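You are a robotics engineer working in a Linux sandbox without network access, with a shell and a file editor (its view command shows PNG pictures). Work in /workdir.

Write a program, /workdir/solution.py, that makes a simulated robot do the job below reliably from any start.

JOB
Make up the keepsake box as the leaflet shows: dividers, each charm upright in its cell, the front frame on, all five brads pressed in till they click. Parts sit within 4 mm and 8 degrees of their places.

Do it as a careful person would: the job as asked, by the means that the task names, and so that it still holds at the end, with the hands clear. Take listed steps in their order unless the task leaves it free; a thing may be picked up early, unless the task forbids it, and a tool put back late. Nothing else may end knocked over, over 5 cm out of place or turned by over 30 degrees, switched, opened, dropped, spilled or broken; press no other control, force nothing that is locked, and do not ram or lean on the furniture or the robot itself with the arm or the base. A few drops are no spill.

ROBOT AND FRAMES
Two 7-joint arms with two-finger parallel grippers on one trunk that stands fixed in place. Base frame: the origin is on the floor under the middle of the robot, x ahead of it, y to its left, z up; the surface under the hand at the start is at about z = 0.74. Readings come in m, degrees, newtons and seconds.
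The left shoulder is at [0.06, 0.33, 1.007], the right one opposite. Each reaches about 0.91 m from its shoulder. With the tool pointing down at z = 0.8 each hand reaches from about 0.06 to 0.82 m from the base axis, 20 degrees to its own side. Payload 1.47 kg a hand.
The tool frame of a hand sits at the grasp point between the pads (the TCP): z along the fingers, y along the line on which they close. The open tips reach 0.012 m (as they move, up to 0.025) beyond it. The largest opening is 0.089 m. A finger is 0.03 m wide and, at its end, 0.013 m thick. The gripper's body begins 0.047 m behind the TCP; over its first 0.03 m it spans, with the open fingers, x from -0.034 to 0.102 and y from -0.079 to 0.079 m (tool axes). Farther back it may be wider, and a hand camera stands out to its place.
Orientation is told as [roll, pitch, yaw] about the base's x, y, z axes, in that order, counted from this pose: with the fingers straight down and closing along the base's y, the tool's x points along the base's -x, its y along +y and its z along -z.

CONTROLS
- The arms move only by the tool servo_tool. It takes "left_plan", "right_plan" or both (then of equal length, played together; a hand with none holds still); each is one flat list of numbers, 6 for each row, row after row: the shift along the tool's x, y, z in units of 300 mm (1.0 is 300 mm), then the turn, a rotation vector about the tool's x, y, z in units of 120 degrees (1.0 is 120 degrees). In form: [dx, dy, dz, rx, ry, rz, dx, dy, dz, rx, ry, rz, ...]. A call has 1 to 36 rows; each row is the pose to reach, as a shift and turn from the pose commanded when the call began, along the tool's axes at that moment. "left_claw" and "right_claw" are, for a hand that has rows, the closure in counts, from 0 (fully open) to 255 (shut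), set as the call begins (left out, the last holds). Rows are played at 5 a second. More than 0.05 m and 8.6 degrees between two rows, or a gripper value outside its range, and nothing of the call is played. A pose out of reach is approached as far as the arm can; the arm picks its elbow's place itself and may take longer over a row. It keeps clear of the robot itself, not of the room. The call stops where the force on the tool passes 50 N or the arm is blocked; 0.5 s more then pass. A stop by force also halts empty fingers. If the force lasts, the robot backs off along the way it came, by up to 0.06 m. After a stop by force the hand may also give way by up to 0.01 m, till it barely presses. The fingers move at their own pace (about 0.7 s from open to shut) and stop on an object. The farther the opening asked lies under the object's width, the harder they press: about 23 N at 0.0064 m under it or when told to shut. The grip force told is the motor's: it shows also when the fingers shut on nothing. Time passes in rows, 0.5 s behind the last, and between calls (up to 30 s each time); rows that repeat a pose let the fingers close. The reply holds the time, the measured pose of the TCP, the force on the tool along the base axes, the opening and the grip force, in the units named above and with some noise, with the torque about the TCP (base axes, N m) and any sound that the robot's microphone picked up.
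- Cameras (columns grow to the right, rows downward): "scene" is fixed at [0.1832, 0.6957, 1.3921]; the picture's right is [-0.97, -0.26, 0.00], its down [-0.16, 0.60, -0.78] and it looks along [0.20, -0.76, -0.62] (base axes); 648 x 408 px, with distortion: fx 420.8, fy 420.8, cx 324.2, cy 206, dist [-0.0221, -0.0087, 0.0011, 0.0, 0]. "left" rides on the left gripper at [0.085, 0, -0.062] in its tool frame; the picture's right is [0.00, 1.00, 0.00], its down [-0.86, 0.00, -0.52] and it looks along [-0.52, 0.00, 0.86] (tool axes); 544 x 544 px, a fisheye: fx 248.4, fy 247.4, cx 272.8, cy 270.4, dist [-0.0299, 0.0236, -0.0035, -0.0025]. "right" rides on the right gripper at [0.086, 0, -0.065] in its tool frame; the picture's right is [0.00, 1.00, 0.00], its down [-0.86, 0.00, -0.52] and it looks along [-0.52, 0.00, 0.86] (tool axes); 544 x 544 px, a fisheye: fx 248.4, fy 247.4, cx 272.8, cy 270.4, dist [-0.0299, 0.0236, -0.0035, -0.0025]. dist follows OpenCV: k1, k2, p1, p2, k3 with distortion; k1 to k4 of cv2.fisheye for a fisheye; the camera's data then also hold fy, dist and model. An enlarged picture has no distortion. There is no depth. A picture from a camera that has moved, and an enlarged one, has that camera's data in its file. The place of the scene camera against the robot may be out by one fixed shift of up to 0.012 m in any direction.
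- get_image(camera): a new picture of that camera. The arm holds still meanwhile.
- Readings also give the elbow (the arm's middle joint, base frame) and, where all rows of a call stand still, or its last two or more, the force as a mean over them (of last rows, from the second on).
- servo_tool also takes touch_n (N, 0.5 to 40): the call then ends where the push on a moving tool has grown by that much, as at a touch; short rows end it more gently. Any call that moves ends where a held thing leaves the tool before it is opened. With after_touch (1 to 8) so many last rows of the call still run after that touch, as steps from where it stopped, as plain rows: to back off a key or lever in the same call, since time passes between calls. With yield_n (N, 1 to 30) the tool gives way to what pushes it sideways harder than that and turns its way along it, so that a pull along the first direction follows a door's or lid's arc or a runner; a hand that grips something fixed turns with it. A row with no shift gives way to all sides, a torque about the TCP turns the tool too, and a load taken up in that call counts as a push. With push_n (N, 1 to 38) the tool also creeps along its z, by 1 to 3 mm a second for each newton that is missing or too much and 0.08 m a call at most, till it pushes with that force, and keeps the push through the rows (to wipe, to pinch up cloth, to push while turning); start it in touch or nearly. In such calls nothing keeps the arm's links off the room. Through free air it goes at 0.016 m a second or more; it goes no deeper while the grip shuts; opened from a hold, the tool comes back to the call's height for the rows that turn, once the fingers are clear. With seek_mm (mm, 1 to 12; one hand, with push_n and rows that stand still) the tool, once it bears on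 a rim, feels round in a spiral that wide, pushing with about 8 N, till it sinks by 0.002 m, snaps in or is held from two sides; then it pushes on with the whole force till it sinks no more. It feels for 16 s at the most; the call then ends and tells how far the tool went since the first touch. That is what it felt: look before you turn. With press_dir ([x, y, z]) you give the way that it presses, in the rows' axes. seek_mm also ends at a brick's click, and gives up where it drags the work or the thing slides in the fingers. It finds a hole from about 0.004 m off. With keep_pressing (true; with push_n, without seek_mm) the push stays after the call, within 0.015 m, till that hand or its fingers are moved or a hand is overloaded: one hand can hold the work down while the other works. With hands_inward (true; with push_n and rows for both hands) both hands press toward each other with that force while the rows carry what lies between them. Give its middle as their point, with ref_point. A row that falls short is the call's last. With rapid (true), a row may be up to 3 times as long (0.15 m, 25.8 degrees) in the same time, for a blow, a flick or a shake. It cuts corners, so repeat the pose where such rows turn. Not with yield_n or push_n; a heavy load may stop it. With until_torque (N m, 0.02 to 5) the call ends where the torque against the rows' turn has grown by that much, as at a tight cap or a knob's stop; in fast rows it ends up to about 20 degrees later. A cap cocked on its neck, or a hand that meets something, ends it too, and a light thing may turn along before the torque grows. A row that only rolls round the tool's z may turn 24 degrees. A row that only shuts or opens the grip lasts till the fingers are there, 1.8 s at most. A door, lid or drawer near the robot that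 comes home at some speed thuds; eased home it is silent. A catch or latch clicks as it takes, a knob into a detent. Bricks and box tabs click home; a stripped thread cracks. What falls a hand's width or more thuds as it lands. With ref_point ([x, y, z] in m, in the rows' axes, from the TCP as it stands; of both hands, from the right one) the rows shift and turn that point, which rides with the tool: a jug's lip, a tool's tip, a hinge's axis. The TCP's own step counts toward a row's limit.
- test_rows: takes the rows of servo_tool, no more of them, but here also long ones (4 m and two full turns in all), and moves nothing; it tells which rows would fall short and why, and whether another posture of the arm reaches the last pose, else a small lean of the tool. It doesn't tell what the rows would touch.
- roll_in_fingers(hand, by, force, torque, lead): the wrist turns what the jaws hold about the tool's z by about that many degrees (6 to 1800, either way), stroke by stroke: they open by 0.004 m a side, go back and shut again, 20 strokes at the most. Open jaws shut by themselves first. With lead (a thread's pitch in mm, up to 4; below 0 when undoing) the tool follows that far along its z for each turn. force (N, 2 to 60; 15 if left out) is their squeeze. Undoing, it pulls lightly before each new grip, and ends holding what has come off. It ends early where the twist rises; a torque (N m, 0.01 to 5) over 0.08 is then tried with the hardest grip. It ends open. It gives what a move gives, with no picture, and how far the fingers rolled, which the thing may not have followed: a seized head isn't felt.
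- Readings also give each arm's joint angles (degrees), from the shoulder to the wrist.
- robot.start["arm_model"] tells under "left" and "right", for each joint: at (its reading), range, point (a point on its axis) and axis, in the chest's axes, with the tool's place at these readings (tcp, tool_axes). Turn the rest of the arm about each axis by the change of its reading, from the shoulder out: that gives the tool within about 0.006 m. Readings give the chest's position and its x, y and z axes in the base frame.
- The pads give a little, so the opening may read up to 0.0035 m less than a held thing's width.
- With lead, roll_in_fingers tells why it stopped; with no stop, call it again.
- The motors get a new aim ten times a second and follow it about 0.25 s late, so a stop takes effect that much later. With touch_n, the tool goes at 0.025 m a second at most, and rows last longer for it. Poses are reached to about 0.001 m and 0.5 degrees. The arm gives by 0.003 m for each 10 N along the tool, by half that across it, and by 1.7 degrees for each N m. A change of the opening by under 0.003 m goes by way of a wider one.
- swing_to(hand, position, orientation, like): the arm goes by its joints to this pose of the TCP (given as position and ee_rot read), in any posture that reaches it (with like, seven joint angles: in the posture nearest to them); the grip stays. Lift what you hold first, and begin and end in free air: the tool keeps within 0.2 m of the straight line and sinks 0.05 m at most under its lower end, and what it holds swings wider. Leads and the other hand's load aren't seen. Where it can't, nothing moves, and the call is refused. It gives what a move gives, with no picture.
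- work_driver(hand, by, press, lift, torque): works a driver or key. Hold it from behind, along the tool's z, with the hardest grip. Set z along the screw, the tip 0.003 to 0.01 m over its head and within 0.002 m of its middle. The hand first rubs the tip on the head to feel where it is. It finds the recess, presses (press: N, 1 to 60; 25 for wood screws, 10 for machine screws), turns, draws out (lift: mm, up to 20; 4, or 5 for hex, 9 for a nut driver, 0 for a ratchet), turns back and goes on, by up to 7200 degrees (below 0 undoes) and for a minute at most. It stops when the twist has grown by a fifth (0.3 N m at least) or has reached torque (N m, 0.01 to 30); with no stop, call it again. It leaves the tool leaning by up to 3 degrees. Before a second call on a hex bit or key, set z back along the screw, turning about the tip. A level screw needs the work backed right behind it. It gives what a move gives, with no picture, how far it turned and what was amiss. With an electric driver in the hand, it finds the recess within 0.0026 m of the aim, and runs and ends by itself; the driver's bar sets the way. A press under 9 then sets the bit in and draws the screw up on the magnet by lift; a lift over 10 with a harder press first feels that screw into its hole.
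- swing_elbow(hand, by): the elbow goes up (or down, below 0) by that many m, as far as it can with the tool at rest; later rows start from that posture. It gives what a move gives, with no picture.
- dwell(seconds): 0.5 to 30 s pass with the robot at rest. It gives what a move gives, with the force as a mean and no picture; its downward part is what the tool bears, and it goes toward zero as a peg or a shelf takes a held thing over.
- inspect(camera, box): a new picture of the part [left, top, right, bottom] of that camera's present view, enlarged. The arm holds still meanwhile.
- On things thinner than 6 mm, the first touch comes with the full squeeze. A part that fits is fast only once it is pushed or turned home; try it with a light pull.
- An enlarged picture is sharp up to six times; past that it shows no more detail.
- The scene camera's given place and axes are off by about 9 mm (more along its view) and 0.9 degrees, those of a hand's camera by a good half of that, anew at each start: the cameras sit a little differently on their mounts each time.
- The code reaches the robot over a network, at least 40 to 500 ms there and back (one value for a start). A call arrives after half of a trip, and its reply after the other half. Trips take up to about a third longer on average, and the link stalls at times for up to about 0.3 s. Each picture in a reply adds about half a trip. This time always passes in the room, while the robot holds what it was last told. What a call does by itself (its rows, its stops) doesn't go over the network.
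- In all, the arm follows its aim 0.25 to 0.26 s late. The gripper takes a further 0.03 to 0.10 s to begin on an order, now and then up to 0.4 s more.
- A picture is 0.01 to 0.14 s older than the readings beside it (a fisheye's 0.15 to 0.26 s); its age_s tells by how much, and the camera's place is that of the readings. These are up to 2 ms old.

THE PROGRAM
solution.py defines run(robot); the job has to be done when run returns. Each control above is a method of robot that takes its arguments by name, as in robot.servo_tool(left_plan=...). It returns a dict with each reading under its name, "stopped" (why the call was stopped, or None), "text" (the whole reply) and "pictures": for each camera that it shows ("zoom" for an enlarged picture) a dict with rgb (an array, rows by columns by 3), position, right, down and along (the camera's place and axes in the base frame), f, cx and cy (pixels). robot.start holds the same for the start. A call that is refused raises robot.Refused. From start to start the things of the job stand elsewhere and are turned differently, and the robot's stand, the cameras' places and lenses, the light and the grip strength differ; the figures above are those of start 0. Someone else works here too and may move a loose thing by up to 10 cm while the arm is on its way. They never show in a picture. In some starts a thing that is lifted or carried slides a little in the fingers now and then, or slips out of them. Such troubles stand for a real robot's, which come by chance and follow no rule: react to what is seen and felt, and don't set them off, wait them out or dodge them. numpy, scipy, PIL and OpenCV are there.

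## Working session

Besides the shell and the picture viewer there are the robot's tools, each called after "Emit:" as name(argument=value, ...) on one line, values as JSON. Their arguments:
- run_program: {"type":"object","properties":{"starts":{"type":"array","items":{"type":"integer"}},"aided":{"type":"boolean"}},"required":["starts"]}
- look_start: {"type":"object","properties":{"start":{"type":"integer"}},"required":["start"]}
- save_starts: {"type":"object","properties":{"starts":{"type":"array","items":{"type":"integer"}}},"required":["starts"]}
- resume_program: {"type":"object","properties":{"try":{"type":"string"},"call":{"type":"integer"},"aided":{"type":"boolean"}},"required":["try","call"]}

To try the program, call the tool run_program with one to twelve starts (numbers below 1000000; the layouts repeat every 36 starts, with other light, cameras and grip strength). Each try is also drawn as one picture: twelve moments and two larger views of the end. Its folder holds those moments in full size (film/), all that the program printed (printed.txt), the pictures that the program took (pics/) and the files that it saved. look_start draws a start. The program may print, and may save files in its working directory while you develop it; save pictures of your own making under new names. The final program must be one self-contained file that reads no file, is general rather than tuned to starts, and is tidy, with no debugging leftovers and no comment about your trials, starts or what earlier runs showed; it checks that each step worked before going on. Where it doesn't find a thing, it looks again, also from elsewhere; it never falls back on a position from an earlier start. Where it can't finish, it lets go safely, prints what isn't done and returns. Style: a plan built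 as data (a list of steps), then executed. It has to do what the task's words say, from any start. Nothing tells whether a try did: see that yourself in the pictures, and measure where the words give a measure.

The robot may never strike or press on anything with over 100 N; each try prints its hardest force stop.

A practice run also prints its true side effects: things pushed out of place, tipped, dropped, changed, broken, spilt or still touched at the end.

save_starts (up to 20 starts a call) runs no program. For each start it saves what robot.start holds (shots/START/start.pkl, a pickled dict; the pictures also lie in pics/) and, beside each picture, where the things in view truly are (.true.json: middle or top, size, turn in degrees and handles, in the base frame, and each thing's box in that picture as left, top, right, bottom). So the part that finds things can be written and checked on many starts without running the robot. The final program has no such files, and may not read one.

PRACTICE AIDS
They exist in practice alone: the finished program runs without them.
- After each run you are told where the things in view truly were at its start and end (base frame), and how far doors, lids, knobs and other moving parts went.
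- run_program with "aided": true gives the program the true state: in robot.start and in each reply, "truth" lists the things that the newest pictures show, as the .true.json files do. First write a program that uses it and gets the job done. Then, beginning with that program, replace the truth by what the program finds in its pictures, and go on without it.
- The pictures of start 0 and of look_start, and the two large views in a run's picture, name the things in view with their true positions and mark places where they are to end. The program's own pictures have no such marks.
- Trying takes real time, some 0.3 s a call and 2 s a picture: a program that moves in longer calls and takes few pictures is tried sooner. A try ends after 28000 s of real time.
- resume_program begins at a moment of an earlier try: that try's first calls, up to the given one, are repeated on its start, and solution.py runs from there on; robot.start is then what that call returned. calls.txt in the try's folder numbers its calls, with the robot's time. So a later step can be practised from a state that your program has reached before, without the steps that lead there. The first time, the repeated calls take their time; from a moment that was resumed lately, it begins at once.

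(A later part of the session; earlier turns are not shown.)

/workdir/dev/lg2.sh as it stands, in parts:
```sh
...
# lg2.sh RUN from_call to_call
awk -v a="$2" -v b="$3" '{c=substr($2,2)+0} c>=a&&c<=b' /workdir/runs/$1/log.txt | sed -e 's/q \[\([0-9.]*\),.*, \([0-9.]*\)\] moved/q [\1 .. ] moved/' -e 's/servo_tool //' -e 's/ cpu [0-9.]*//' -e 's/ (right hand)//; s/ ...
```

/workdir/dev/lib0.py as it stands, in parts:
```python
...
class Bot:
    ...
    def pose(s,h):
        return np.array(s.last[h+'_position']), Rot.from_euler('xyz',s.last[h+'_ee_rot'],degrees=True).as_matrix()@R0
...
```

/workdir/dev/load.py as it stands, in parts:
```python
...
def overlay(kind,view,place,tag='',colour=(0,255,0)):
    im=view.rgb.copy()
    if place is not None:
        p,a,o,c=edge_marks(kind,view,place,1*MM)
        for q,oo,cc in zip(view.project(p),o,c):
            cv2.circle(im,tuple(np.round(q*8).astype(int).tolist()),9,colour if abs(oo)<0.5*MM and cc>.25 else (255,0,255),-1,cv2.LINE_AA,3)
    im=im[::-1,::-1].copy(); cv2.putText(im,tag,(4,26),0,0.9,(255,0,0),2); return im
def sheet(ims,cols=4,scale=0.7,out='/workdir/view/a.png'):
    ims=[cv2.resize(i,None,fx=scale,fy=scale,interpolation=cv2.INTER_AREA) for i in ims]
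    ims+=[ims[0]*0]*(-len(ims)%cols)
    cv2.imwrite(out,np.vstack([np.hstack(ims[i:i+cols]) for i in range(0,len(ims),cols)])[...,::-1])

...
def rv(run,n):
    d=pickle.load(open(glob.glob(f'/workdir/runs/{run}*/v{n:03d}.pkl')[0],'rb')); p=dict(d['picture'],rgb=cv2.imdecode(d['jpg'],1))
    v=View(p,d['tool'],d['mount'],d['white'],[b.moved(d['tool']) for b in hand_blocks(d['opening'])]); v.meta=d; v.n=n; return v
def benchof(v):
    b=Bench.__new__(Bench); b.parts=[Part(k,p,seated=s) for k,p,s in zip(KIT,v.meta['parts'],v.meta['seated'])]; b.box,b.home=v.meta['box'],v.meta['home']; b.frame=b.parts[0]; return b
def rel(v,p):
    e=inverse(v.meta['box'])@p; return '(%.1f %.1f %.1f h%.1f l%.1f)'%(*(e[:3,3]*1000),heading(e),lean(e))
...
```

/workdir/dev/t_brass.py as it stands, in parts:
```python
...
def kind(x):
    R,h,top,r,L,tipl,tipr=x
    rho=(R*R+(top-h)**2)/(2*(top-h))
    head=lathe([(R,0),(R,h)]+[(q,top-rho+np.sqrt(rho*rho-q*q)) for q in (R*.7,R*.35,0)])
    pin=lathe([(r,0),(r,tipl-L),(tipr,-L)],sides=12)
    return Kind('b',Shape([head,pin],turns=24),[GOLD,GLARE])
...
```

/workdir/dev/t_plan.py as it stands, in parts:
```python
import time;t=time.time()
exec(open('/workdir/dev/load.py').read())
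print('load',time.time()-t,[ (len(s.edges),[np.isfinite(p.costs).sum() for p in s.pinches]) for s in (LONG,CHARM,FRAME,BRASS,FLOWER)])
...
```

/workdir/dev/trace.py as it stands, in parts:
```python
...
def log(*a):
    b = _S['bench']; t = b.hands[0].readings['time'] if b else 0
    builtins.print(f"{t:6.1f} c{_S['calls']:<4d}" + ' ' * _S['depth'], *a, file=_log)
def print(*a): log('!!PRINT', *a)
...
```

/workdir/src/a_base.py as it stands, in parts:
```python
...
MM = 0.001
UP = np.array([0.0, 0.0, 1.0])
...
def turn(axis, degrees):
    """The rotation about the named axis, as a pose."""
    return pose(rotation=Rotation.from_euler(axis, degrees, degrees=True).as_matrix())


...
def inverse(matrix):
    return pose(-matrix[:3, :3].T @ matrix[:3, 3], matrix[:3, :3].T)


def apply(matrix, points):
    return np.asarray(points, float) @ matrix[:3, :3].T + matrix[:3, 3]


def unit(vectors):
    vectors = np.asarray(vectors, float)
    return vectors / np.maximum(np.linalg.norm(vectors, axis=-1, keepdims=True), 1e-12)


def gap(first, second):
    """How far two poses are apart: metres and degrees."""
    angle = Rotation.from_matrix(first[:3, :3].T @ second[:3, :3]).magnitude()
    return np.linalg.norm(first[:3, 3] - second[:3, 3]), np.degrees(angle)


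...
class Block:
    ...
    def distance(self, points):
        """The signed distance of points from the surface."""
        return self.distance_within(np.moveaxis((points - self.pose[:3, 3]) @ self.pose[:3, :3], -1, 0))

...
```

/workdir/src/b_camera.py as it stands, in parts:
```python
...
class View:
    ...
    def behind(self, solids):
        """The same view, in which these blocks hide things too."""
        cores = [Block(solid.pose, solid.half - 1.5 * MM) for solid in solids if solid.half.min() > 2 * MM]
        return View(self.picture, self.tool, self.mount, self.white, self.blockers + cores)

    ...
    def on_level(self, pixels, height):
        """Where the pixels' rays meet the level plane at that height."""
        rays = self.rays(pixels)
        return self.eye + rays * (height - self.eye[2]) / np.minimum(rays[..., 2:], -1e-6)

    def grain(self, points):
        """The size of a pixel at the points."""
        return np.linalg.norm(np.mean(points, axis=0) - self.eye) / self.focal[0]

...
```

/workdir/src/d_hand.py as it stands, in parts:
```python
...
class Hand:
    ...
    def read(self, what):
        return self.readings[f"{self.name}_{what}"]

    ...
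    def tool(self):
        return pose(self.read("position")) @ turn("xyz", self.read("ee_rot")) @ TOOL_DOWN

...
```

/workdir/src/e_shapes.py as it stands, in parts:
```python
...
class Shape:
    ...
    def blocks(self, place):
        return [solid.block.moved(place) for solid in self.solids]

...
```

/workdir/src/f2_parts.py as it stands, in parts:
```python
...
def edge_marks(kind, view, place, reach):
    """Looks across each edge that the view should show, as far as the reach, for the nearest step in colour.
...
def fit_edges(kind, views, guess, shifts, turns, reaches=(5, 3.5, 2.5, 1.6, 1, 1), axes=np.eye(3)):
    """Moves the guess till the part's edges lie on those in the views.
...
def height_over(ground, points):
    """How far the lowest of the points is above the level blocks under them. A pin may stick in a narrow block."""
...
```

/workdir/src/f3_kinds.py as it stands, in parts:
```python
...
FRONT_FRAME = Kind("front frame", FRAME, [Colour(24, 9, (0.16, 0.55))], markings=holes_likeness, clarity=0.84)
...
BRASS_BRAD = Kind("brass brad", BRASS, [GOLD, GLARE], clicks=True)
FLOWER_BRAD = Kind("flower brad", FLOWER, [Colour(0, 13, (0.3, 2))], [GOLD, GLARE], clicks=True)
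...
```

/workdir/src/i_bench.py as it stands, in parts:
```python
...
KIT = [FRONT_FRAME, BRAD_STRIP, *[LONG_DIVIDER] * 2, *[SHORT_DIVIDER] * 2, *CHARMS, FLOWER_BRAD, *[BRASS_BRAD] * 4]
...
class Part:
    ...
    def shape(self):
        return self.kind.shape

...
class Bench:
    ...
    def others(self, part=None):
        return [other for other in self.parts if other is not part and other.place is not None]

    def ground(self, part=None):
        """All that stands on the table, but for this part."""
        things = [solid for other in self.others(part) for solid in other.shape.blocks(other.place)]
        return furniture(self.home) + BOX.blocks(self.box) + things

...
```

View /workdir/view/a.png

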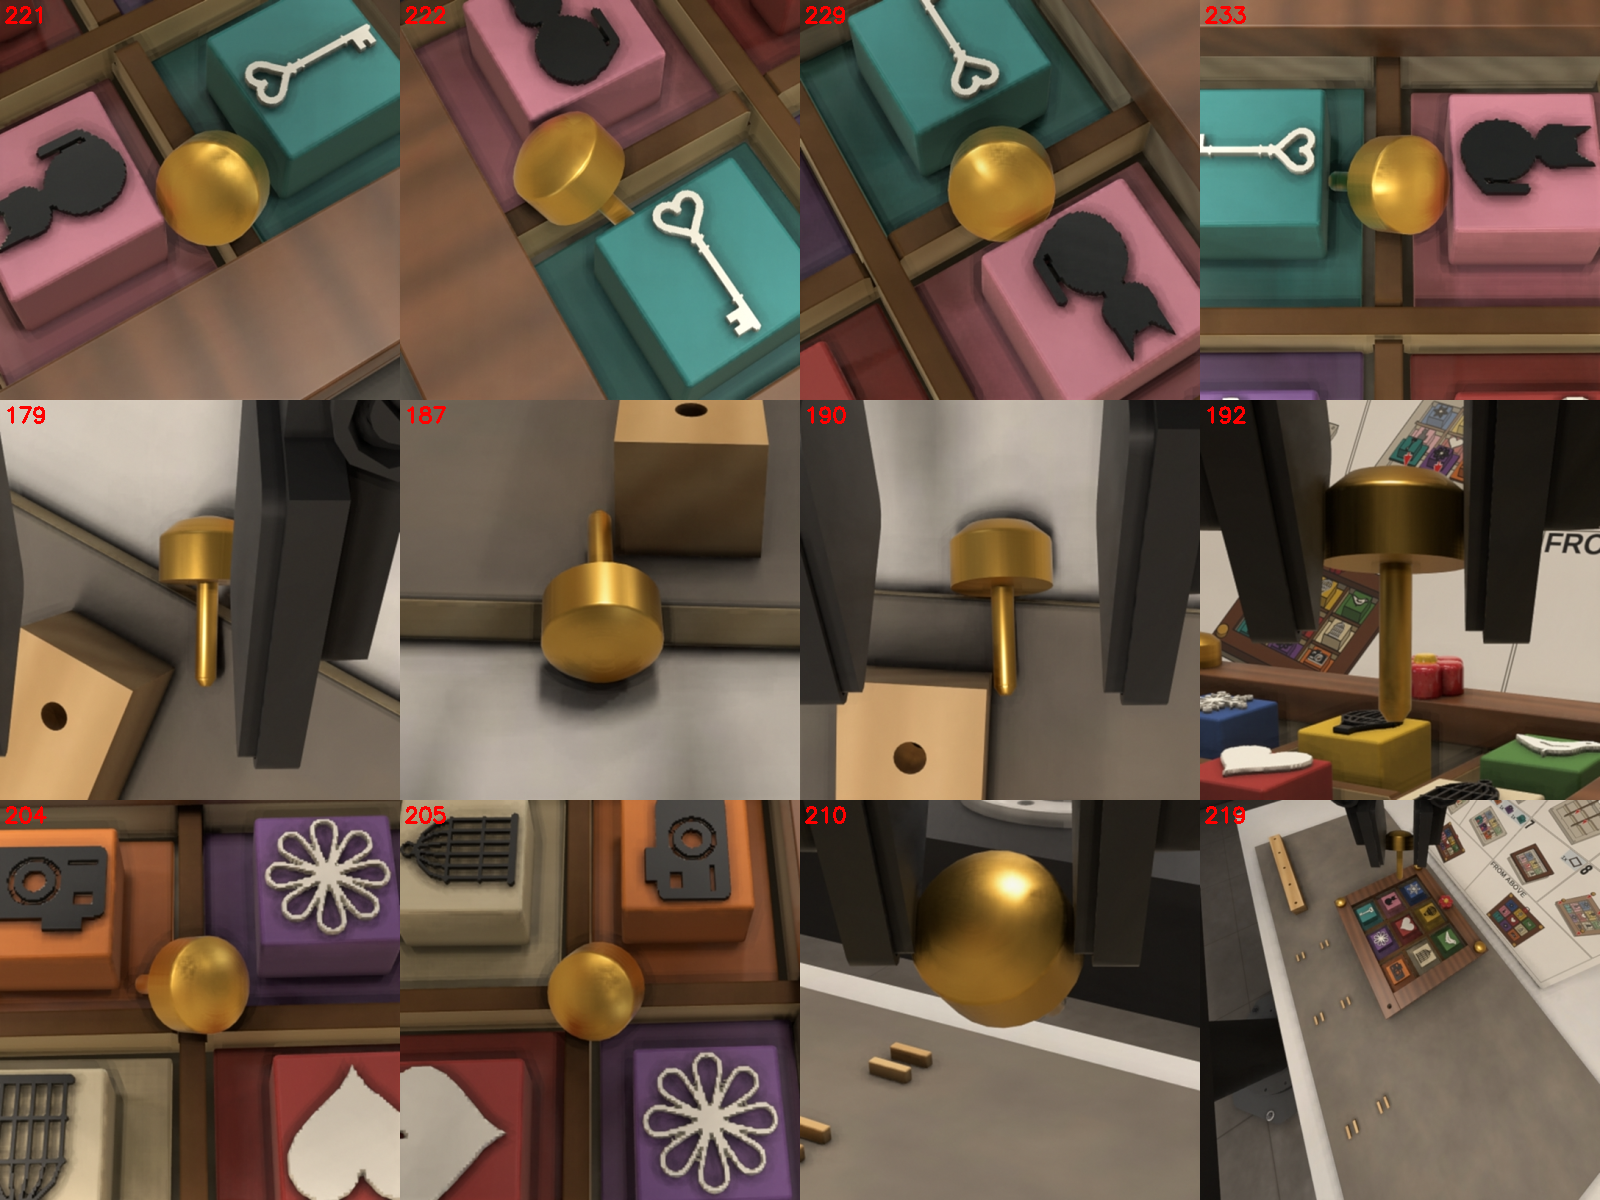

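```bash
cd /workdir; grep -h -E '=fit front frame|homefit front' runs/018_start*/log.txt | awk '{print $(NF-7)}' | sort | uniq -c | head -0; for s in 0 2 4 14 15 16 18 22 27 35; do echo -n "$s: "; grep -h -E '=fit front frame' runs/018_start$s/log.txt | sed -e 's/.* q //' | awk '{printf "%s ", $1}'; echo; done | cut -c1-200
cat > /tmp/a.py <<'EOF'
exec(open('/workdir/dev/load.py').read())
ims=[]
for run,ns in (('018_start27',(170,171)),('018_start4',(219,220)),('018_start18',(206,207))):
    vs=[rv(run,n) for n in ns]; b=benchof(vs[0]); g=b.ground(b.frame)
    vs=[v.behind(g) for v in vs]
    f=fit_edges(FRONT_FRAME,vs,b.frame.place,5,1); print(run,f.agreement,rel(vs[0],f.place))
    for v in vs:
        p,a,o,c=edge_marks(FRONT_FRAME,v,f.place,1*MM); print(len(p),np.percentile(c,[25,50,75]),np.percentile(np.abs(o)*1000,[25,50,75]), v.grain(p)*1000)
        ims.append(overlay(FRONT_FRAME,v,f.place))
sheet(ims[:4],cols=2,scale=1.4)
EOF
python3 /tmp/a.py
```

```text
0: 0.99 0.47 0.96 0.88 
2: 0.94 0.94 0.93 0.80 0.87 0.90 0.92 0.95 
4: 0.74 0.83 0.60 0.56 0.58 0.59 0.58 0.55 0.54 
14: 1.03 
15: 0.96 0.57 0.88 0.92 
16: 1.02 
18: 0.95 0.55 0.89 0.88 0.65 0.67 0.68 0.66 0.65 0.68 0.65 0.65 0.67 0.62 0.68 0.68 
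22: 0.76 0.91 0.96 0.96 
27: 0.95 0.92 0.78 0.76 0.57 0.54 0.56 0.55 0.57 
35: 1.01 0.88 Traceback (most recent call last):
  File "/tmp/a.py", line 6, in <module>
    f=fit_edges(FRONT_FRAME,vs,b.frame.place,5,1); print(run,f.agreement,rel(vs[0],f.place))
                                                                         ~~~^^^^^^^^^^^^^^^
  File "<string>", line 44, in rel
AttributeError: 'View' object has no attribute 'meta'
```

View /workdir/view/a.png

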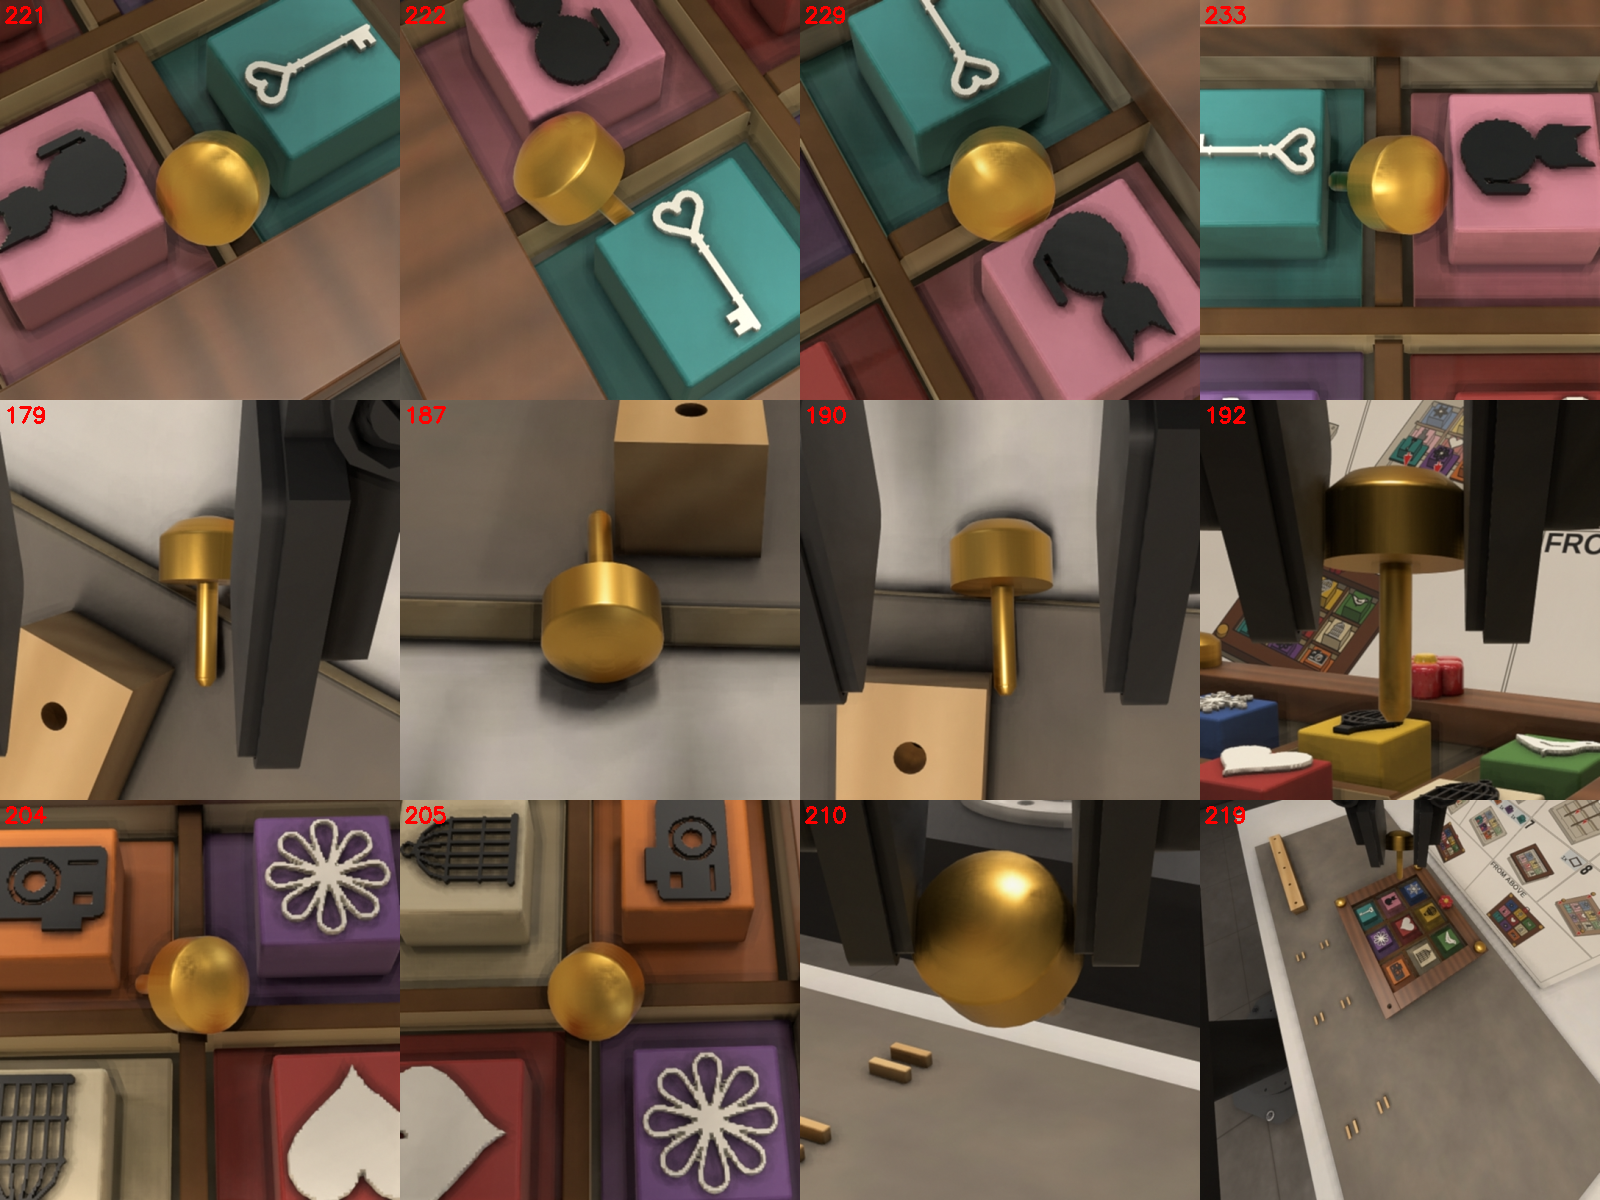

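```bash
cd /workdir; cat > /tmp/a.py <<'EOF'
exec(open('/workdir/dev/load.py').read())
ims=[]
for run,ns in (('018_start27',(170,171)),('018_start4',(219,220)),('018_start18',(206,207)),('018_start18',(204,)),('018_start27',(163,)),('018_start27',(169,)),('018_start4',(191,)),('018_start4',(199,)),('018_start4',(209,))):
    v0=[rv(run,n) for n in ns]; b=benchof(v0[0]); g=b.ground(b.frame)
    vs=[v.behind([s for p in b.others(b.frame) for s in p.shape.blocks(p.place)]) for v in v0]
    f=fit_edges(FRONT_FRAME,vs,b.frame.place,(4,4,.1),(.05,.05,2)); print(run,ns,round(f.agreement,2),rel(v0[0],f.place))
    for v in vs:
        p,a,o,c=edge_marks(FRONT_FRAME,v,f.place,1*MM); print('   ',len(p),np.percentile(c,[25,50,75]),np.percentile(np.abs(o)*1000,[25,50,75]), round(v.grain(p)*1000,2))
        ims.append(overlay(FRONT_FRAME,v,f.place))
sheet([ims[i] for i in (0,2,6,7,8,11)],cols=3,scale=1)
EOF
python3 /tmp/a.py
```

```text
018_start27 (170, 171) 0.53 (-0.4 -0.0 17.0 h-0.2 l0.0)
    473 [0.5663 0.8948 0.9659] [0.246  0.7122 1.4071] 1.21
    428 [0.6696 0.8952 0.9661] [0.1964 0.3835 0.8511] 1.14
018_start4 (219, 220) 0.58 (1.3 -1.5 17.0 h-0.8 l0.0)
    419 [0.4934 0.8984 0.9908] [0.2591 0.4677 0.8323] 1.32
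    439 [0.4869 0.8928 0.9711] [0.174  0.4033 0.938 ] 1.26
018_start18 (206, 207) 0.64 (-0.8 0.1 17.0 h0.0 l0.0)
    468 [0.4999 0.8856 0.9761] [0.1932 0.4417 0.9866] 1.21
    500 [0.44   0.9502 0.9937] [0.1172 0.2738 0.6479] 1.26
018_start18 (204,) 0.48 (-1.0 0.2 17.0 h-0.0 l0.0)
    438 [0.6487 0.9534 0.996 ] [0.1879 0.7003 1.3506] 0.98
018_start27 (163,) 0.5 (0.2 -0.3 17.0 h0.6 l0.0)
    373 [0.8576 0.9627 0.9982] [0.2882 0.5844 1.0226] 0.96
018_start27 (169,) 0.55 (0.5 -0.5 17.0 h0.3 l0.0)
    357 [0.8545 0.9615 0.9973] [0.2895 0.5309 0.832 ] 1.01
018_start4 (191,) 0.55 (0.6 -0.0 17.0 h-0.0 l0.0)
    458 [0.6915 0.9512 0.9949] [0.2443 0.4995 1.0042] 0.99
018_start4 (199,) 0.61 (0.8 -0.3 17.0 h-0.3 l0.0)
    459 [0.6642 0.9495 0.9955] [0.1999 0.4852 0.7418] 0.98
018_start4 (209,) 0.92 (-4.3 -2.6 17.0 h0.7 l0.0)
    201 [0.4899 0.8199 0.9616] [0.0816 0.1716 0.3076] 0.52
```

View /workdir/view/a.png

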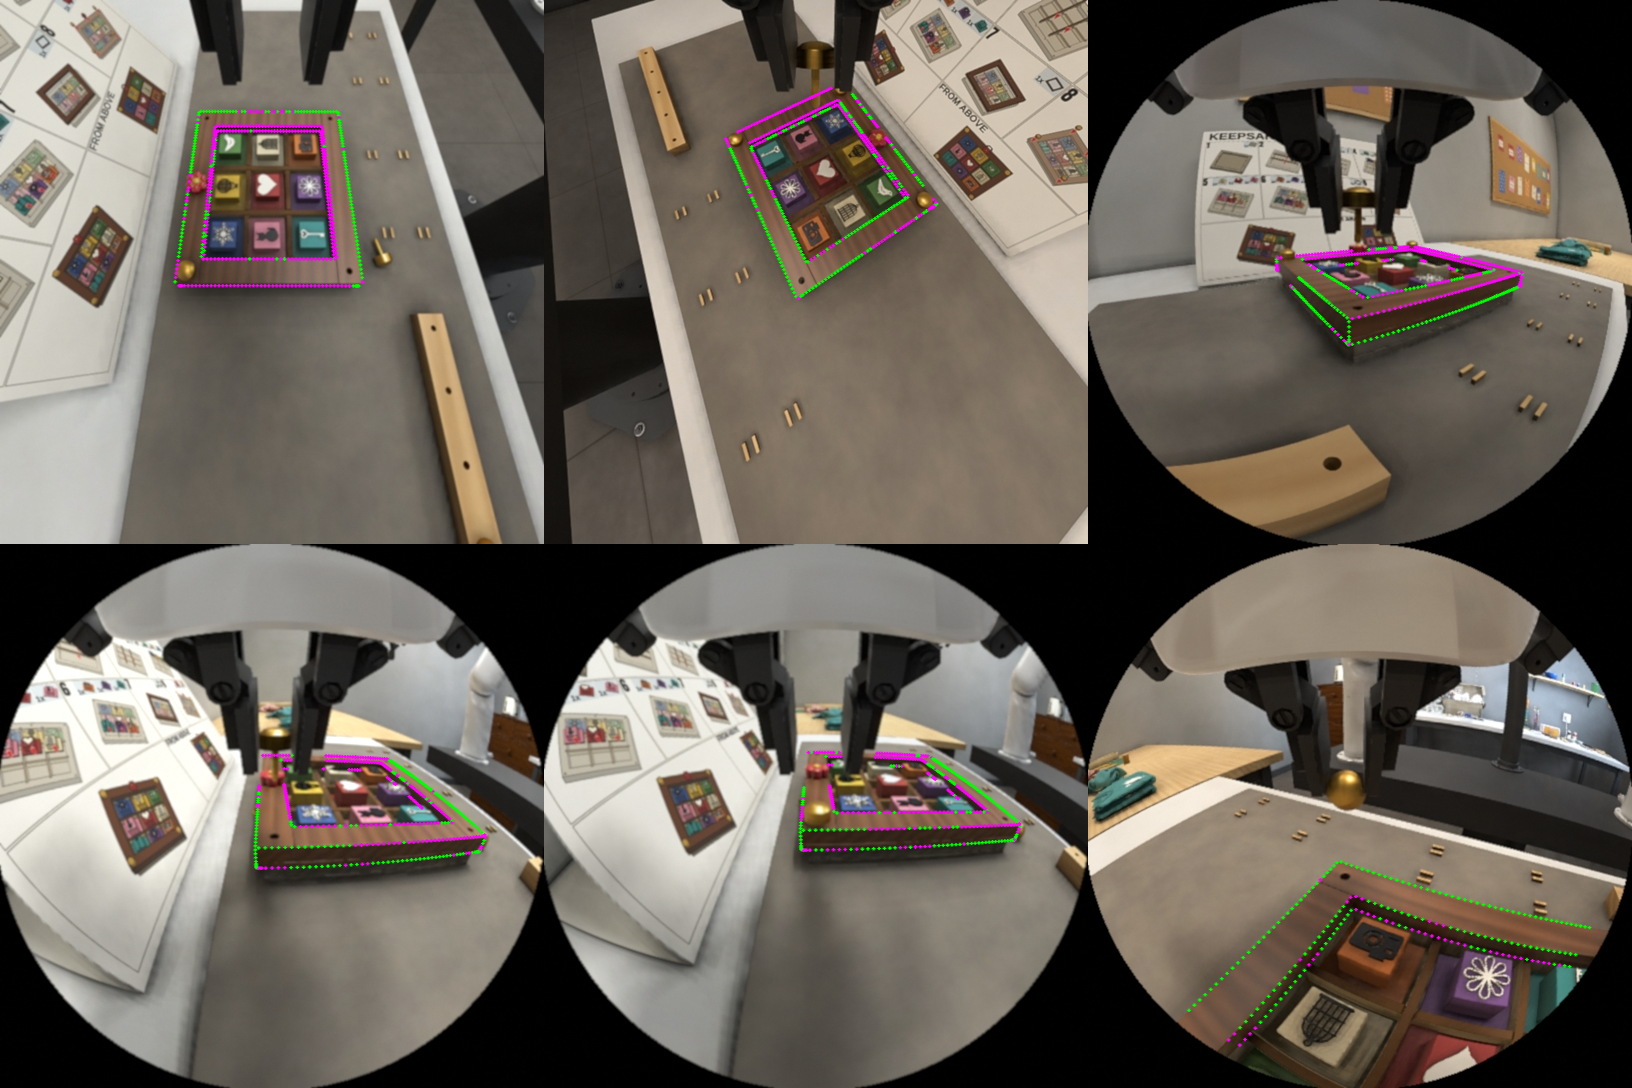

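```bash
cd /workdir; cat > /tmp/a.py <<'EOF'
exec(open('/workdir/dev/load.py').read())
import re
def holdviews(run):
    return [int(m) for m in re.findall(r'hold v(\d+) ',open(glob.glob(f'/workdir/runs/{run}')[0]+'/log.txt').read())]
for run in ('018_start4','018_start18','018_start27','018_start2'):
  for n in holdviews(run):
    v=rv(run,n); i,held,w=v.meta['load']; kind=KIT[i]
    if not kind.clicks: continue
    before=v.tool@held; across=v.tool[:3,1]; down=unit(across[2]*across-UP); axes=np.column_stack([np.cross(across,down),across,down])
    out=f'{run} v{n} {kind.name[:5]} el {np.degrees(np.arcsin(unit(inverse(before)[:3]@[*v.eye,1])[2])):.0f}'
    for sh,tu,re_ in (((1,.4,.7),(1,2,1),(5,3.5,2.5,1.6,1,1)),((3,1,3),(3,8,3),(5,3.5,2.5,1.6,1,1)),((3,1,3),(3,8,3),(4,2.5,1.6,1,.6,.4,.4))):
        f=fit_edges(kind,[v],before,sh,tu,re_,axes=axes)
        tip=apply(inverse(before)@f.place,(0,0,-0.0189))-(0,0,-0.0189); tip=(before[:3,:3]@tip)@axes
        out+=f' | q {f.agreement:.2f} tip {(tip*1000).round(1)} a {gap(f.place,before)[1]:.1f}'
    print(out)
EOF
python3 /tmp/a.py
```

```text
018_start4 v140 flowe el 44 | q 0.84 tip [0.2 0.  0.1] a 0.1 | q 0.87 tip [ 0.2 -0.   0.3] a 0.6 | q 0.90 tip [ 0.2 -0.1  0.3] a 0.5
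018_start4 v145 brass el 46 | q 0.65 tip [-0.  0.  0.] a 0.1 | q 0.69 tip [0.4 0.1 0.4] a 1.8 | q 0.71 tip [0.4 0.1 0.5] a 2.1
018_start4 v150 brass el 46 | q 0.71 tip [ 0.3 -0.   0.1] a 0.0 | q 0.75 tip [ 0.4 -0.   0.6] a 0.9 | q 0.74 tip [ 0.3 -0.   0.7] a 1.0
018_start4 v155 brass el 45 | q 0.86 tip [0. 0. 0.] a 0.1 | q 0.88 tip [-0.1  0.   0.3] a 0.4 | q 0.85 tip [-0.2  0.1  0.4] a 0.2
018_start4 v159 brass el 45 | q 0.88 tip [0. 0. 0.] a 0.1 | q 0.88 tip [-0.   0.   0.3] a 0.5 | q 0.87 tip [-0.2  0.1  0.3] a 0.1
018_start4 v163 brass el 45 | q 0.88 tip [ 0. -0.  0.] a 0.1 | q 0.91 tip [-0.1 -0.   0.3] a 0.4 | q 0.86 tip [-0.2 -0.   0.3] a 0.1
018_start4 v166 brass el 45 | q 0.82 tip [0. 0. 0.] a 0.1 | q 0.81 tip [-0.   0.   0.2] a 0.4 | q 0.82 tip [-0.1  0.   0.3] a 0.4
018_start4 v176 brass el 17 | q 0.76 tip [ 0.  -0.1  0. ] a 0.1 | q 0.81 tip [ 0.8 -0.3  0.2] a 1.9 | q 0.86 tip [ 1.1 -0.3  0.2] a 2.2
018_start4 v192 brass el 5 | q 0.75 tip [ 0.  0. -0.] a 0.1 | q 0.76 tip [ 0.6  0.1 -0.7] a 2.1 | q 0.84 tip [ 0.9  0.2 -0.7] a 5.1
018_start4 v196 brass el 5 | q 0.71 tip [ 0.   0.  -0.1] a 0.1 | q 0.78 tip [ 0.4  0.1 -0.7] a 1.7 | q 0.80 tip [ 1.2  0.1 -0.8] a 4.3
018_start4 v200 brass el 5 | q 0.70 tip [0. 0. 0.] a 0.1 | q 0.78 tip [ 0.7  0.  -0.6] a 2.2 | q 0.83 tip [ 1.2  0.1 -0.6] a 3.5
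018_start4 v210 brass el 24 | q 0.48 tip [-0. -0. -0.] a 0.0 | q 0.46 tip [-0.2  0.  -0.3] a 0.4 | q 0.53 tip [-0.2 -0.  -0.1] a 0.5
018_start4 v218 brass el 4 | q 0.87 tip [-0.  0. -0.] a 0.1 | q 0.89 tip [-0.2  0.1 -0.1] a 0.9 | q 0.92 tip [-0.4  0.1 -0.1] a 0.8
018_start4 v222 brass el 4 | q 0.91 tip [-0.   0.   0.1] a 0.2 | q 0.94 tip [-0.1  0.   0.2] a 1.3 | q 0.96 tip [-0.2  0.1  0.2] a 1.4
018_start18 v176 flowe el 46 | q 0.84 tip [ 0. -0.  0.] a 0.1 | q 0.85 tip [ 0.2 -0.1  0. ] a 0.7 | q 0.91 tip [ 0.1 -0.1  0. ] a 0.7
018_start18 v181 brass el 44 | q 0.73 tip [ 0.   0.1 -0. ] a 0.2 | q 0.79 tip [0.  0.3 0.2] a 0.9 | q 0.82 tip [-0.   0.2  0.2] a 0.9
018_start18 v186 brass el 47 | q 0.63 tip [-0.  0. -0.] a 0.1 | q 0.65 tip [ 0.5  0.3 -0. ] a 1.5 | q 0.68 tip [ 0.7  0.3 -0.2] a 1.4
018_start18 v196 brass el -78 | q 0.67 tip [0.1 0.  0.1] a 0.3 | q 0.93 tip [-0.6  0.1 -0.4] a 2.8 | q 0.96 tip [-1.1  0.2 -0.3] a 3.0
018_start18 v200 brass el -79 | q 0.71 tip [0.  0.  0.1] a 0.3 | q 0.89 tip [-0.6  0.1 -0.2] a 2.2 | q 0.90 tip [-1.3  0.1  0. ] a 1.8
018_start18 v205 brass el -1 | q 0.90 tip [-0.1  0.1  0.1] a 0.3 | q 0.91 tip [0.2 0.2 0.3] a 0.3 | q 0.90 tip [0.3 0.2 0.2] a 1.3
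018_start18 v209 brass el -1 | q 0.90 tip [-0.1  0.   0. ] a 0.2 | q 0.90 tip [0.  0.1 0. ] a 0.9 | q 0.91 tip [0.3 0.1 0. ] a 1.0
018_start18 v213 brass el -0 | q 0.86 tip [0.  0.  0.5] a 0.1 | q 0.90 tip [0.3 0.1 0.7] a 0.3 | q 0.90 tip [0.5 0.1 0.7] a 0.4
018_start18 v216 brass el -0 | q 0.85 tip [1.6 0.1 0.2] a 0.5 | q 0.92 tip [ 2.   0.1 -0.9] a 1.3 | q 0.95 tip [ 2.   0.2 -1.4] a 1.2
018_start18 v221 brass el -1 | q 0.88 tip [-0.1  0.1 -0.1] a 0.3 | q 0.90 tip [0.3 0.1 0. ] a 0.1 | q 0.91 tip [-0.2  0.1 -0.1] a 0.9
018_start18 v225 brass el -1 | q 0.88 tip [-0.1  0.  -0. ] a 0.3 | q 0.91 tip [0.3 0.  0.1] a 0.1 | q 0.91 tip [-0.1  0.1 -0.1] a 0.8
018_start18 v229 brass el -1 | q 0.58 tip [ 0. -0.  0.] a 0.0 | q 0.89 tip [ 0.3 -0.1  1.7] a 0.2 | q 0.90 tip [-0.3 -0.1  1.5] a 1.1
018_start18 v232 brass el 0 | q 0.88 tip [ 0. -0. -0.] a 0.1 | q 0.89 tip [ 0.1 -0.1 -0.7] a 1.0 | q 0.93 tip [ 0.1 -0.1 -1. ] a 1.0
018_start18 v237 brass el -1 | q 0.90 tip [-0.1  0.1  0.1] a 0.3 | q 0.90 tip [0.3 0.1 0.2] a 0.3 | q 0.90 tip [-0.1  0.1  0. ] a 1.0
018_start18 v241 brass el -1 | q 0.89 tip [-0.1  0.  -0. ] a 0.3 | q 0.90 tip [0. 0. 0.] a 0.4 | q 0.90 tip [ 0.1  0.  -0. ] a 1.0
018_start18 v245 brass el -0 | q 0.88 tip [-0.  0. -0.] a 0.2 | q 0.90 tip [ 0.2 -0.   0. ] a 0.0 | q 0.90 tip [-0.2  0.  -0.1] a 0.7
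018_start18 v248 brass el -0 | q 0.88 tip [ 0. -0. -0.] a 0.0 | q 0.89 tip [ 0.2 -0.1 -0.7] a 0.8 | q 0.88 tip [ 0.  -0.1 -0.3] a 0.3
018_start18 v253 brass el -1 | q 0.89 tip [-0.1  0.1 -0. ] a 0.3 | q 0.91 tip [0.3 0.2 0.1] a 0.2 | q 0.89 tip [-0.   0.2 -0. ] a 0.8
018_start18 v257 brass el -1 | q 0.90 tip [-0.1  0.  -0. ] a 0.3 | q 0.90 tip [-0.1  0.1 -0. ] a 1.0 | q 0.92 tip [ 0.3  0.1 -0. ] a 1.1
018_start18 v261 brass el -0 | q 0.90 tip [-0.  0. -0.] a 0.2 | q 0.90 tip [0.1 0.  0.1] a 0.1 | q 0.91 tip [0.4 0.  0. ] a 0.1
018_start18 v264 brass el -0 | q 0.86 tip [ 0.1 -0.   0. ] a 0.1 | q 0.89 tip [ 0.3 -0.  -0.7] a 1.5 | q 0.85 tip [ 0.3 -0.  -1.4] a 2.8
018_start27 v150 flowe el 50 | q 0.86 tip [0. 0. 0.] a 0.1 | q 0.85 tip [0.1 0.  0.1] a 0.3 | q 0.92 tip [-0.   0.1  0.1] a 0.2
018_start27 v159 brass el 46 | q 0.52 tip [0.3 0.  0.1] a 0.3 | q 0.80 tip [ 0.1  0.4 -0.2] a 3.7 | q 0.77 tip [-0.1  0.4 -0.1] a 3.7
018_start27 v164 brass el 13 | q 0.79 tip [ 0.1  0.  -0. ] a 0.3 | q 0.81 tip [0.5 0.  0.2] a 1.8 | q 0.87 tip [0.4 0.1 0.2] a 2.0
018_start27 v168 brass el 13 | q 0.81 tip [ 0.1  0.  -0. ] a 0.2 | q 0.84 tip [0.4 0.  0.2] a 1.4 | q 0.87 tip [0.2 0.1 0.2] a 1.7
018_start27 v185 brass el -45 | q 0.88 tip [-0.   0.1 -0. ] a 0.3 | q 0.91 tip [-0.4  0.2  0.2] a 0.8 | q 0.92 tip [-0.4  0.2  0.2] a 0.8
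018_start27 v189 brass el -45 | q 0.90 tip [-0.1 -0.  -0.1] a 0.3 | q 0.93 tip [-0.3 -0.1 -0. ] a 0.9 | q 0.94 tip [-0.4 -0.1  0.1] a 0.9
018_start27 v193 brass el -44 | q 0.91 tip [-0.3  0.1 -0.2] a 0.2 | q 0.93 tip [-0.2  0.1 -0.6] a 0.8 | q 0.95 tip [-0.3  0.1 -0.3] a 0.5
018_start27 v197 brass el -45 | q 0.91 tip [-0.3 -0.  -0.2] a 0.1 | q 0.92 tip [-0.2 -0.  -0.6] a 0.8 | q 0.96 tip [-0.3 -0.  -0.3] a 0.5
018_start27 v201 brass el -45 | q 0.91 tip [-0.3 -0.  -0.2] a 0.1 | q 0.91 tip [-0.2 -0.  -0.4] a 0.7 | q 0.93 tip [-0.3 -0.  -0.2] a 0.4
018_start27 v205 brass el -45 | q 0.92 tip [-0.1  0.  -0.1] a 0.3 | q 0.93 tip [-0.1  0.1 -0.3] a 1.0 | q 0.95 tip [-0.3  0.1  0. ] a 0.7
018_start27 v209 brass el -45 | q 0.93 tip [-0.3  0.  -0.2] a 0.2 | q 0.92 tip [-0.4  0.  -0.4] a 0.8 | q 0.93 tip [-0.5 -0.  -0.1] a 0.5
018_start27 v213 brass el -45 | q 0.91 tip [-0.3 -0.  -0.2] a 0.2 | q 0.93 tip [-0.3 -0.1 -0.5] a 0.9 | q 0.95 tip [-0.5 -0.1 -0.2] a 0.7
018_start27 v217 brass el -45 | q 0.84 tip [-0.9 -0.  -0.5] a 0.1 | q 0.92 tip [-0.7 -0.1 -1.3] a 1.2 | q 0.94 tip [-0.7 -0.2 -1.2] a 1.1
018_start27 v221 brass el -44 | q 0.88 tip [-0.4  0.2 -0.3] a 0.3 | q 0.92 tip [-0.3  0.3 -0.8] a 1.3 | q 0.95 tip [-0.4  0.4 -0.6] a 1.2
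018_start27 v225 brass el -44 | q 0.93 tip [-0.5  0.  -0.2] a 0.1 | q 0.94 tip [-0.4 -0.  -0.6] a 0.8 | q 0.95 tip [-0.6 -0.  -0.3] a 0.5
018_start27 v229 brass el -45 | q 0.92 tip [ 0.1  0.  -0. ] a 0.3 | q 0.92 tip [ 0.1  0.  -0.1] a 0.9 | q 0.93 tip [-0.   0.   0.1] a 0.7
018_start27 v233 brass el -45 | q 0.92 tip [-0.1  0.  -0.1] a 0.3 | q 0.92 tip [-0.1 -0.  -0.4] a 1.0 | q 0.95 tip [-0.3 -0.  -0.1] a 0.7
018_start27 v237 brass el -44 | q 0.92 tip [-0.2  0.1 -0.1] a 0.2 | q 0.93 tip [-0.2  0.1 -0.4] a 0.8 | q 0.94 tip [-0.4  0.1 -0.1] a 0.6
018_start27 v241 brass el -44 | q 0.88 tip [-0.2 -0.1 -0.1] a 0.2 | q 0.91 tip [-0.5 -0.1  0.2] a 0.7 | q 0.92 tip [-0.4 -0.2  0.1] a 0.6
018_start27 v245 brass el -45 | q 0.92 tip [-0.   0.1 -0.1] a 0.3 | q 0.93 tip [-0.3  0.1  0.1] a 0.9 | q 0.93 tip [-0.4  0.1  0.2] a 0.9
018_start2 v166 flowe el 47 | q 0.89 tip [0.2 0.  0.1] a 0.2 | q 0.88 tip [0.3 0.  0.1] a 0.7 | q 0.91 tip [0.4 0.  0. ] a 0.7
018_start2 v171 brass el 47 | q 0.78 tip [ 0.  0. -0.] a 0.1 | q 0.80 tip [ 0.2  0.  -0.1] a 0.4 | q 0.81 tip [ 0.3  0.1 -0. ] a 0.8
018_start2 v176 brass el 47 | q 0.44 tip [0.1 0.  0.1] a 0.2 | q 0.79 tip [1.1 0.1 1.4] a 0.7 | q 0.76 tip [ 1.  -0.1  1.7] a 1.2
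018_start2 v181 brass el 47 | q 0.74 tip [-0.   0.1 -0. ] a 0.1 | q 0.74 tip [-0.2  0.2 -0. ] a 0.4 | q 0.76 tip [-0.2  0.3  0. ] a 0.4
018_start2 v187 brass el -75 | q 0.48 tip [ 0. -0.  0.] a 0.0 | q 0.64 tip [ 0.1 -0.   0.6] a 0.3 | q 0.65 tip [ 0.  -0.1  0.6] a 0.4
018_start2 v197 brass el 3 | q 0.82 tip [0.  0.2 0.1] a 0.2 | q 0.88 tip [0.8 0.6 0.2] a 1.7 | q 0.88 tip [1.2 0.7 0.4] a 2.8
```

```bash
cd /workdir; cat > /tmp/b.py <<'EOF'
exec(open('/workdir/dev/load.py').read())
import re
def parse(s):
    x,y,z,h,l=re.match(r'\((\S+) (\S+) (\S+) h(\S+) l(\S+)\)',s).groups(); return np.array([float(x),float(y),float(z)])*MM,float(l)
def tumble(kind,views,fit,rounds=3):
    shape=kind.shape; pivot=np.array([0,0,5*MM])
    for _ in range(rounds):
        heart=pose(apply(fit.place,pivot)); best=fit
        for way,angle in itertools.product(range(0,360,60),(20,45)):
            g=heart@pose(rotation=(fit.place@turn('z',way)@turn('y',angle)@turn('z',-way))[:3,:3])@pose(-pivot)
            f=fit_edges(kind,views,g,10,40,(3.5,2.5,1.6,1,1,1))
            if f.agreement>best.agreement+0.01: best=f
        if best is fit: break
        fit=best
    return fit
ims=[]
for run,ns in (('018_start0',(221,222)),('018_start0',(229,230)),('018_start0',(232,233)),('018_start0',(257,258)),('018_start4',(204,205)),('018_start4',(185,186)),('018_start4',(188,189)),('018_start35',(174,175))):
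    v0=[rv(run,n) for n in ns]; b=benchof(v0[0]); 
    kind=FLOWER_BRAD if '35' in run else BRASS_BRAD
    eye=v0[0]; c=eye.on_level(eye.size/2,b.box[2,3]+0.02)
    part=min([p for p in b.parts if p.kind is kind and p.place is not None],key=lambda p:np.linalg.norm(p.middle-c))
    t=time.process_time(); f=b.fit(part,v0,part.middle,0.02,[part.place]); t1=time.process_time()
    g=b.ground(part); vs=[v.behind([s for s in g if s.distance(part.middle)<0.05+kind.shape.radius]) for v in v0]
    f2=tumble(kind,vs,f)
    print(run,ns,'%.2f'%f.agreement,rel(v0[0],f.place),'%.1fs'%(t1-t),'-> %.2f'%f2.agreement,rel(v0[0],f2.place),'%.1fs'%(time.process_time()-t1),'h %.1f'%(1000*height_over(g,apply(f2.place,kind.shape.outline))))
    ims+=[overlay(kind,v,f2.place) for v in vs]
sheet(ims,cols=4,scale=0.6)
EOF
python3 /tmp/b.py
```

```text
018_start0 (221, 222) 0.53 (-23.0 68.6 23.4 h-1.1 l15.0) 8.5s -> 0.72 (-25.1 66.2 19.8 h-3.3 l46.1) 1.5s h -3.8
018_start0 (229, 230) 0.59 (-23.3 52.0 23.9 h-0.6 l0.0) 6.7s -> 0.69 (-25.7 53.6 24.3 h-6.9 l45.0) 1.4s h -3.9
018_start0 (232, 233) 0.54 (-23.5 50.9 23.9 h-0.9 l15.0) 6.7s -> 0.67 (-25.7 53.5 24.3 h2.6 l44.1) 1.0s h -0.2
018_start0 (257, 258) 0.61 (58.1 -14.1 22.5 h-4.2 l90.0) 7.7s -> 0.61 (58.1 -14.1 22.5 h-4.2 l90.0) 0.5s h -2.4
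018_start4 (204, 205) 0.63 (-31.0 -30.2 23.5 h0.9 l15.0) 6.7s -> 0.69 (-33.3 -32.0 25.1 h-8.4 l39.7) 0.8s h 0.4
018_start4 (185, 186) 0.69 (-144.6 356.9 6.4 h-177.9 l90.0) 3.2s -> 0.86 (-144.9 357.0 1.3 h-178.3 l104.0) 1.0s h -7.6
018_start4 (188, 189) 0.69 (-144.7 357.5 1.8 h-177.4 l90.0) 4.7s -> 0.83 (-144.5 357.0 1.9 h-176.7 l103.9) 0.8s h -7.0
018_start35 (174, 175) 0.75 (136.3 -70.5 3.4 h-10.7 l86.5) 3.9s -> 0.76 (136.3 -70.5 3.7 h-10.2 l86.9) 1.3s h 0.3
```

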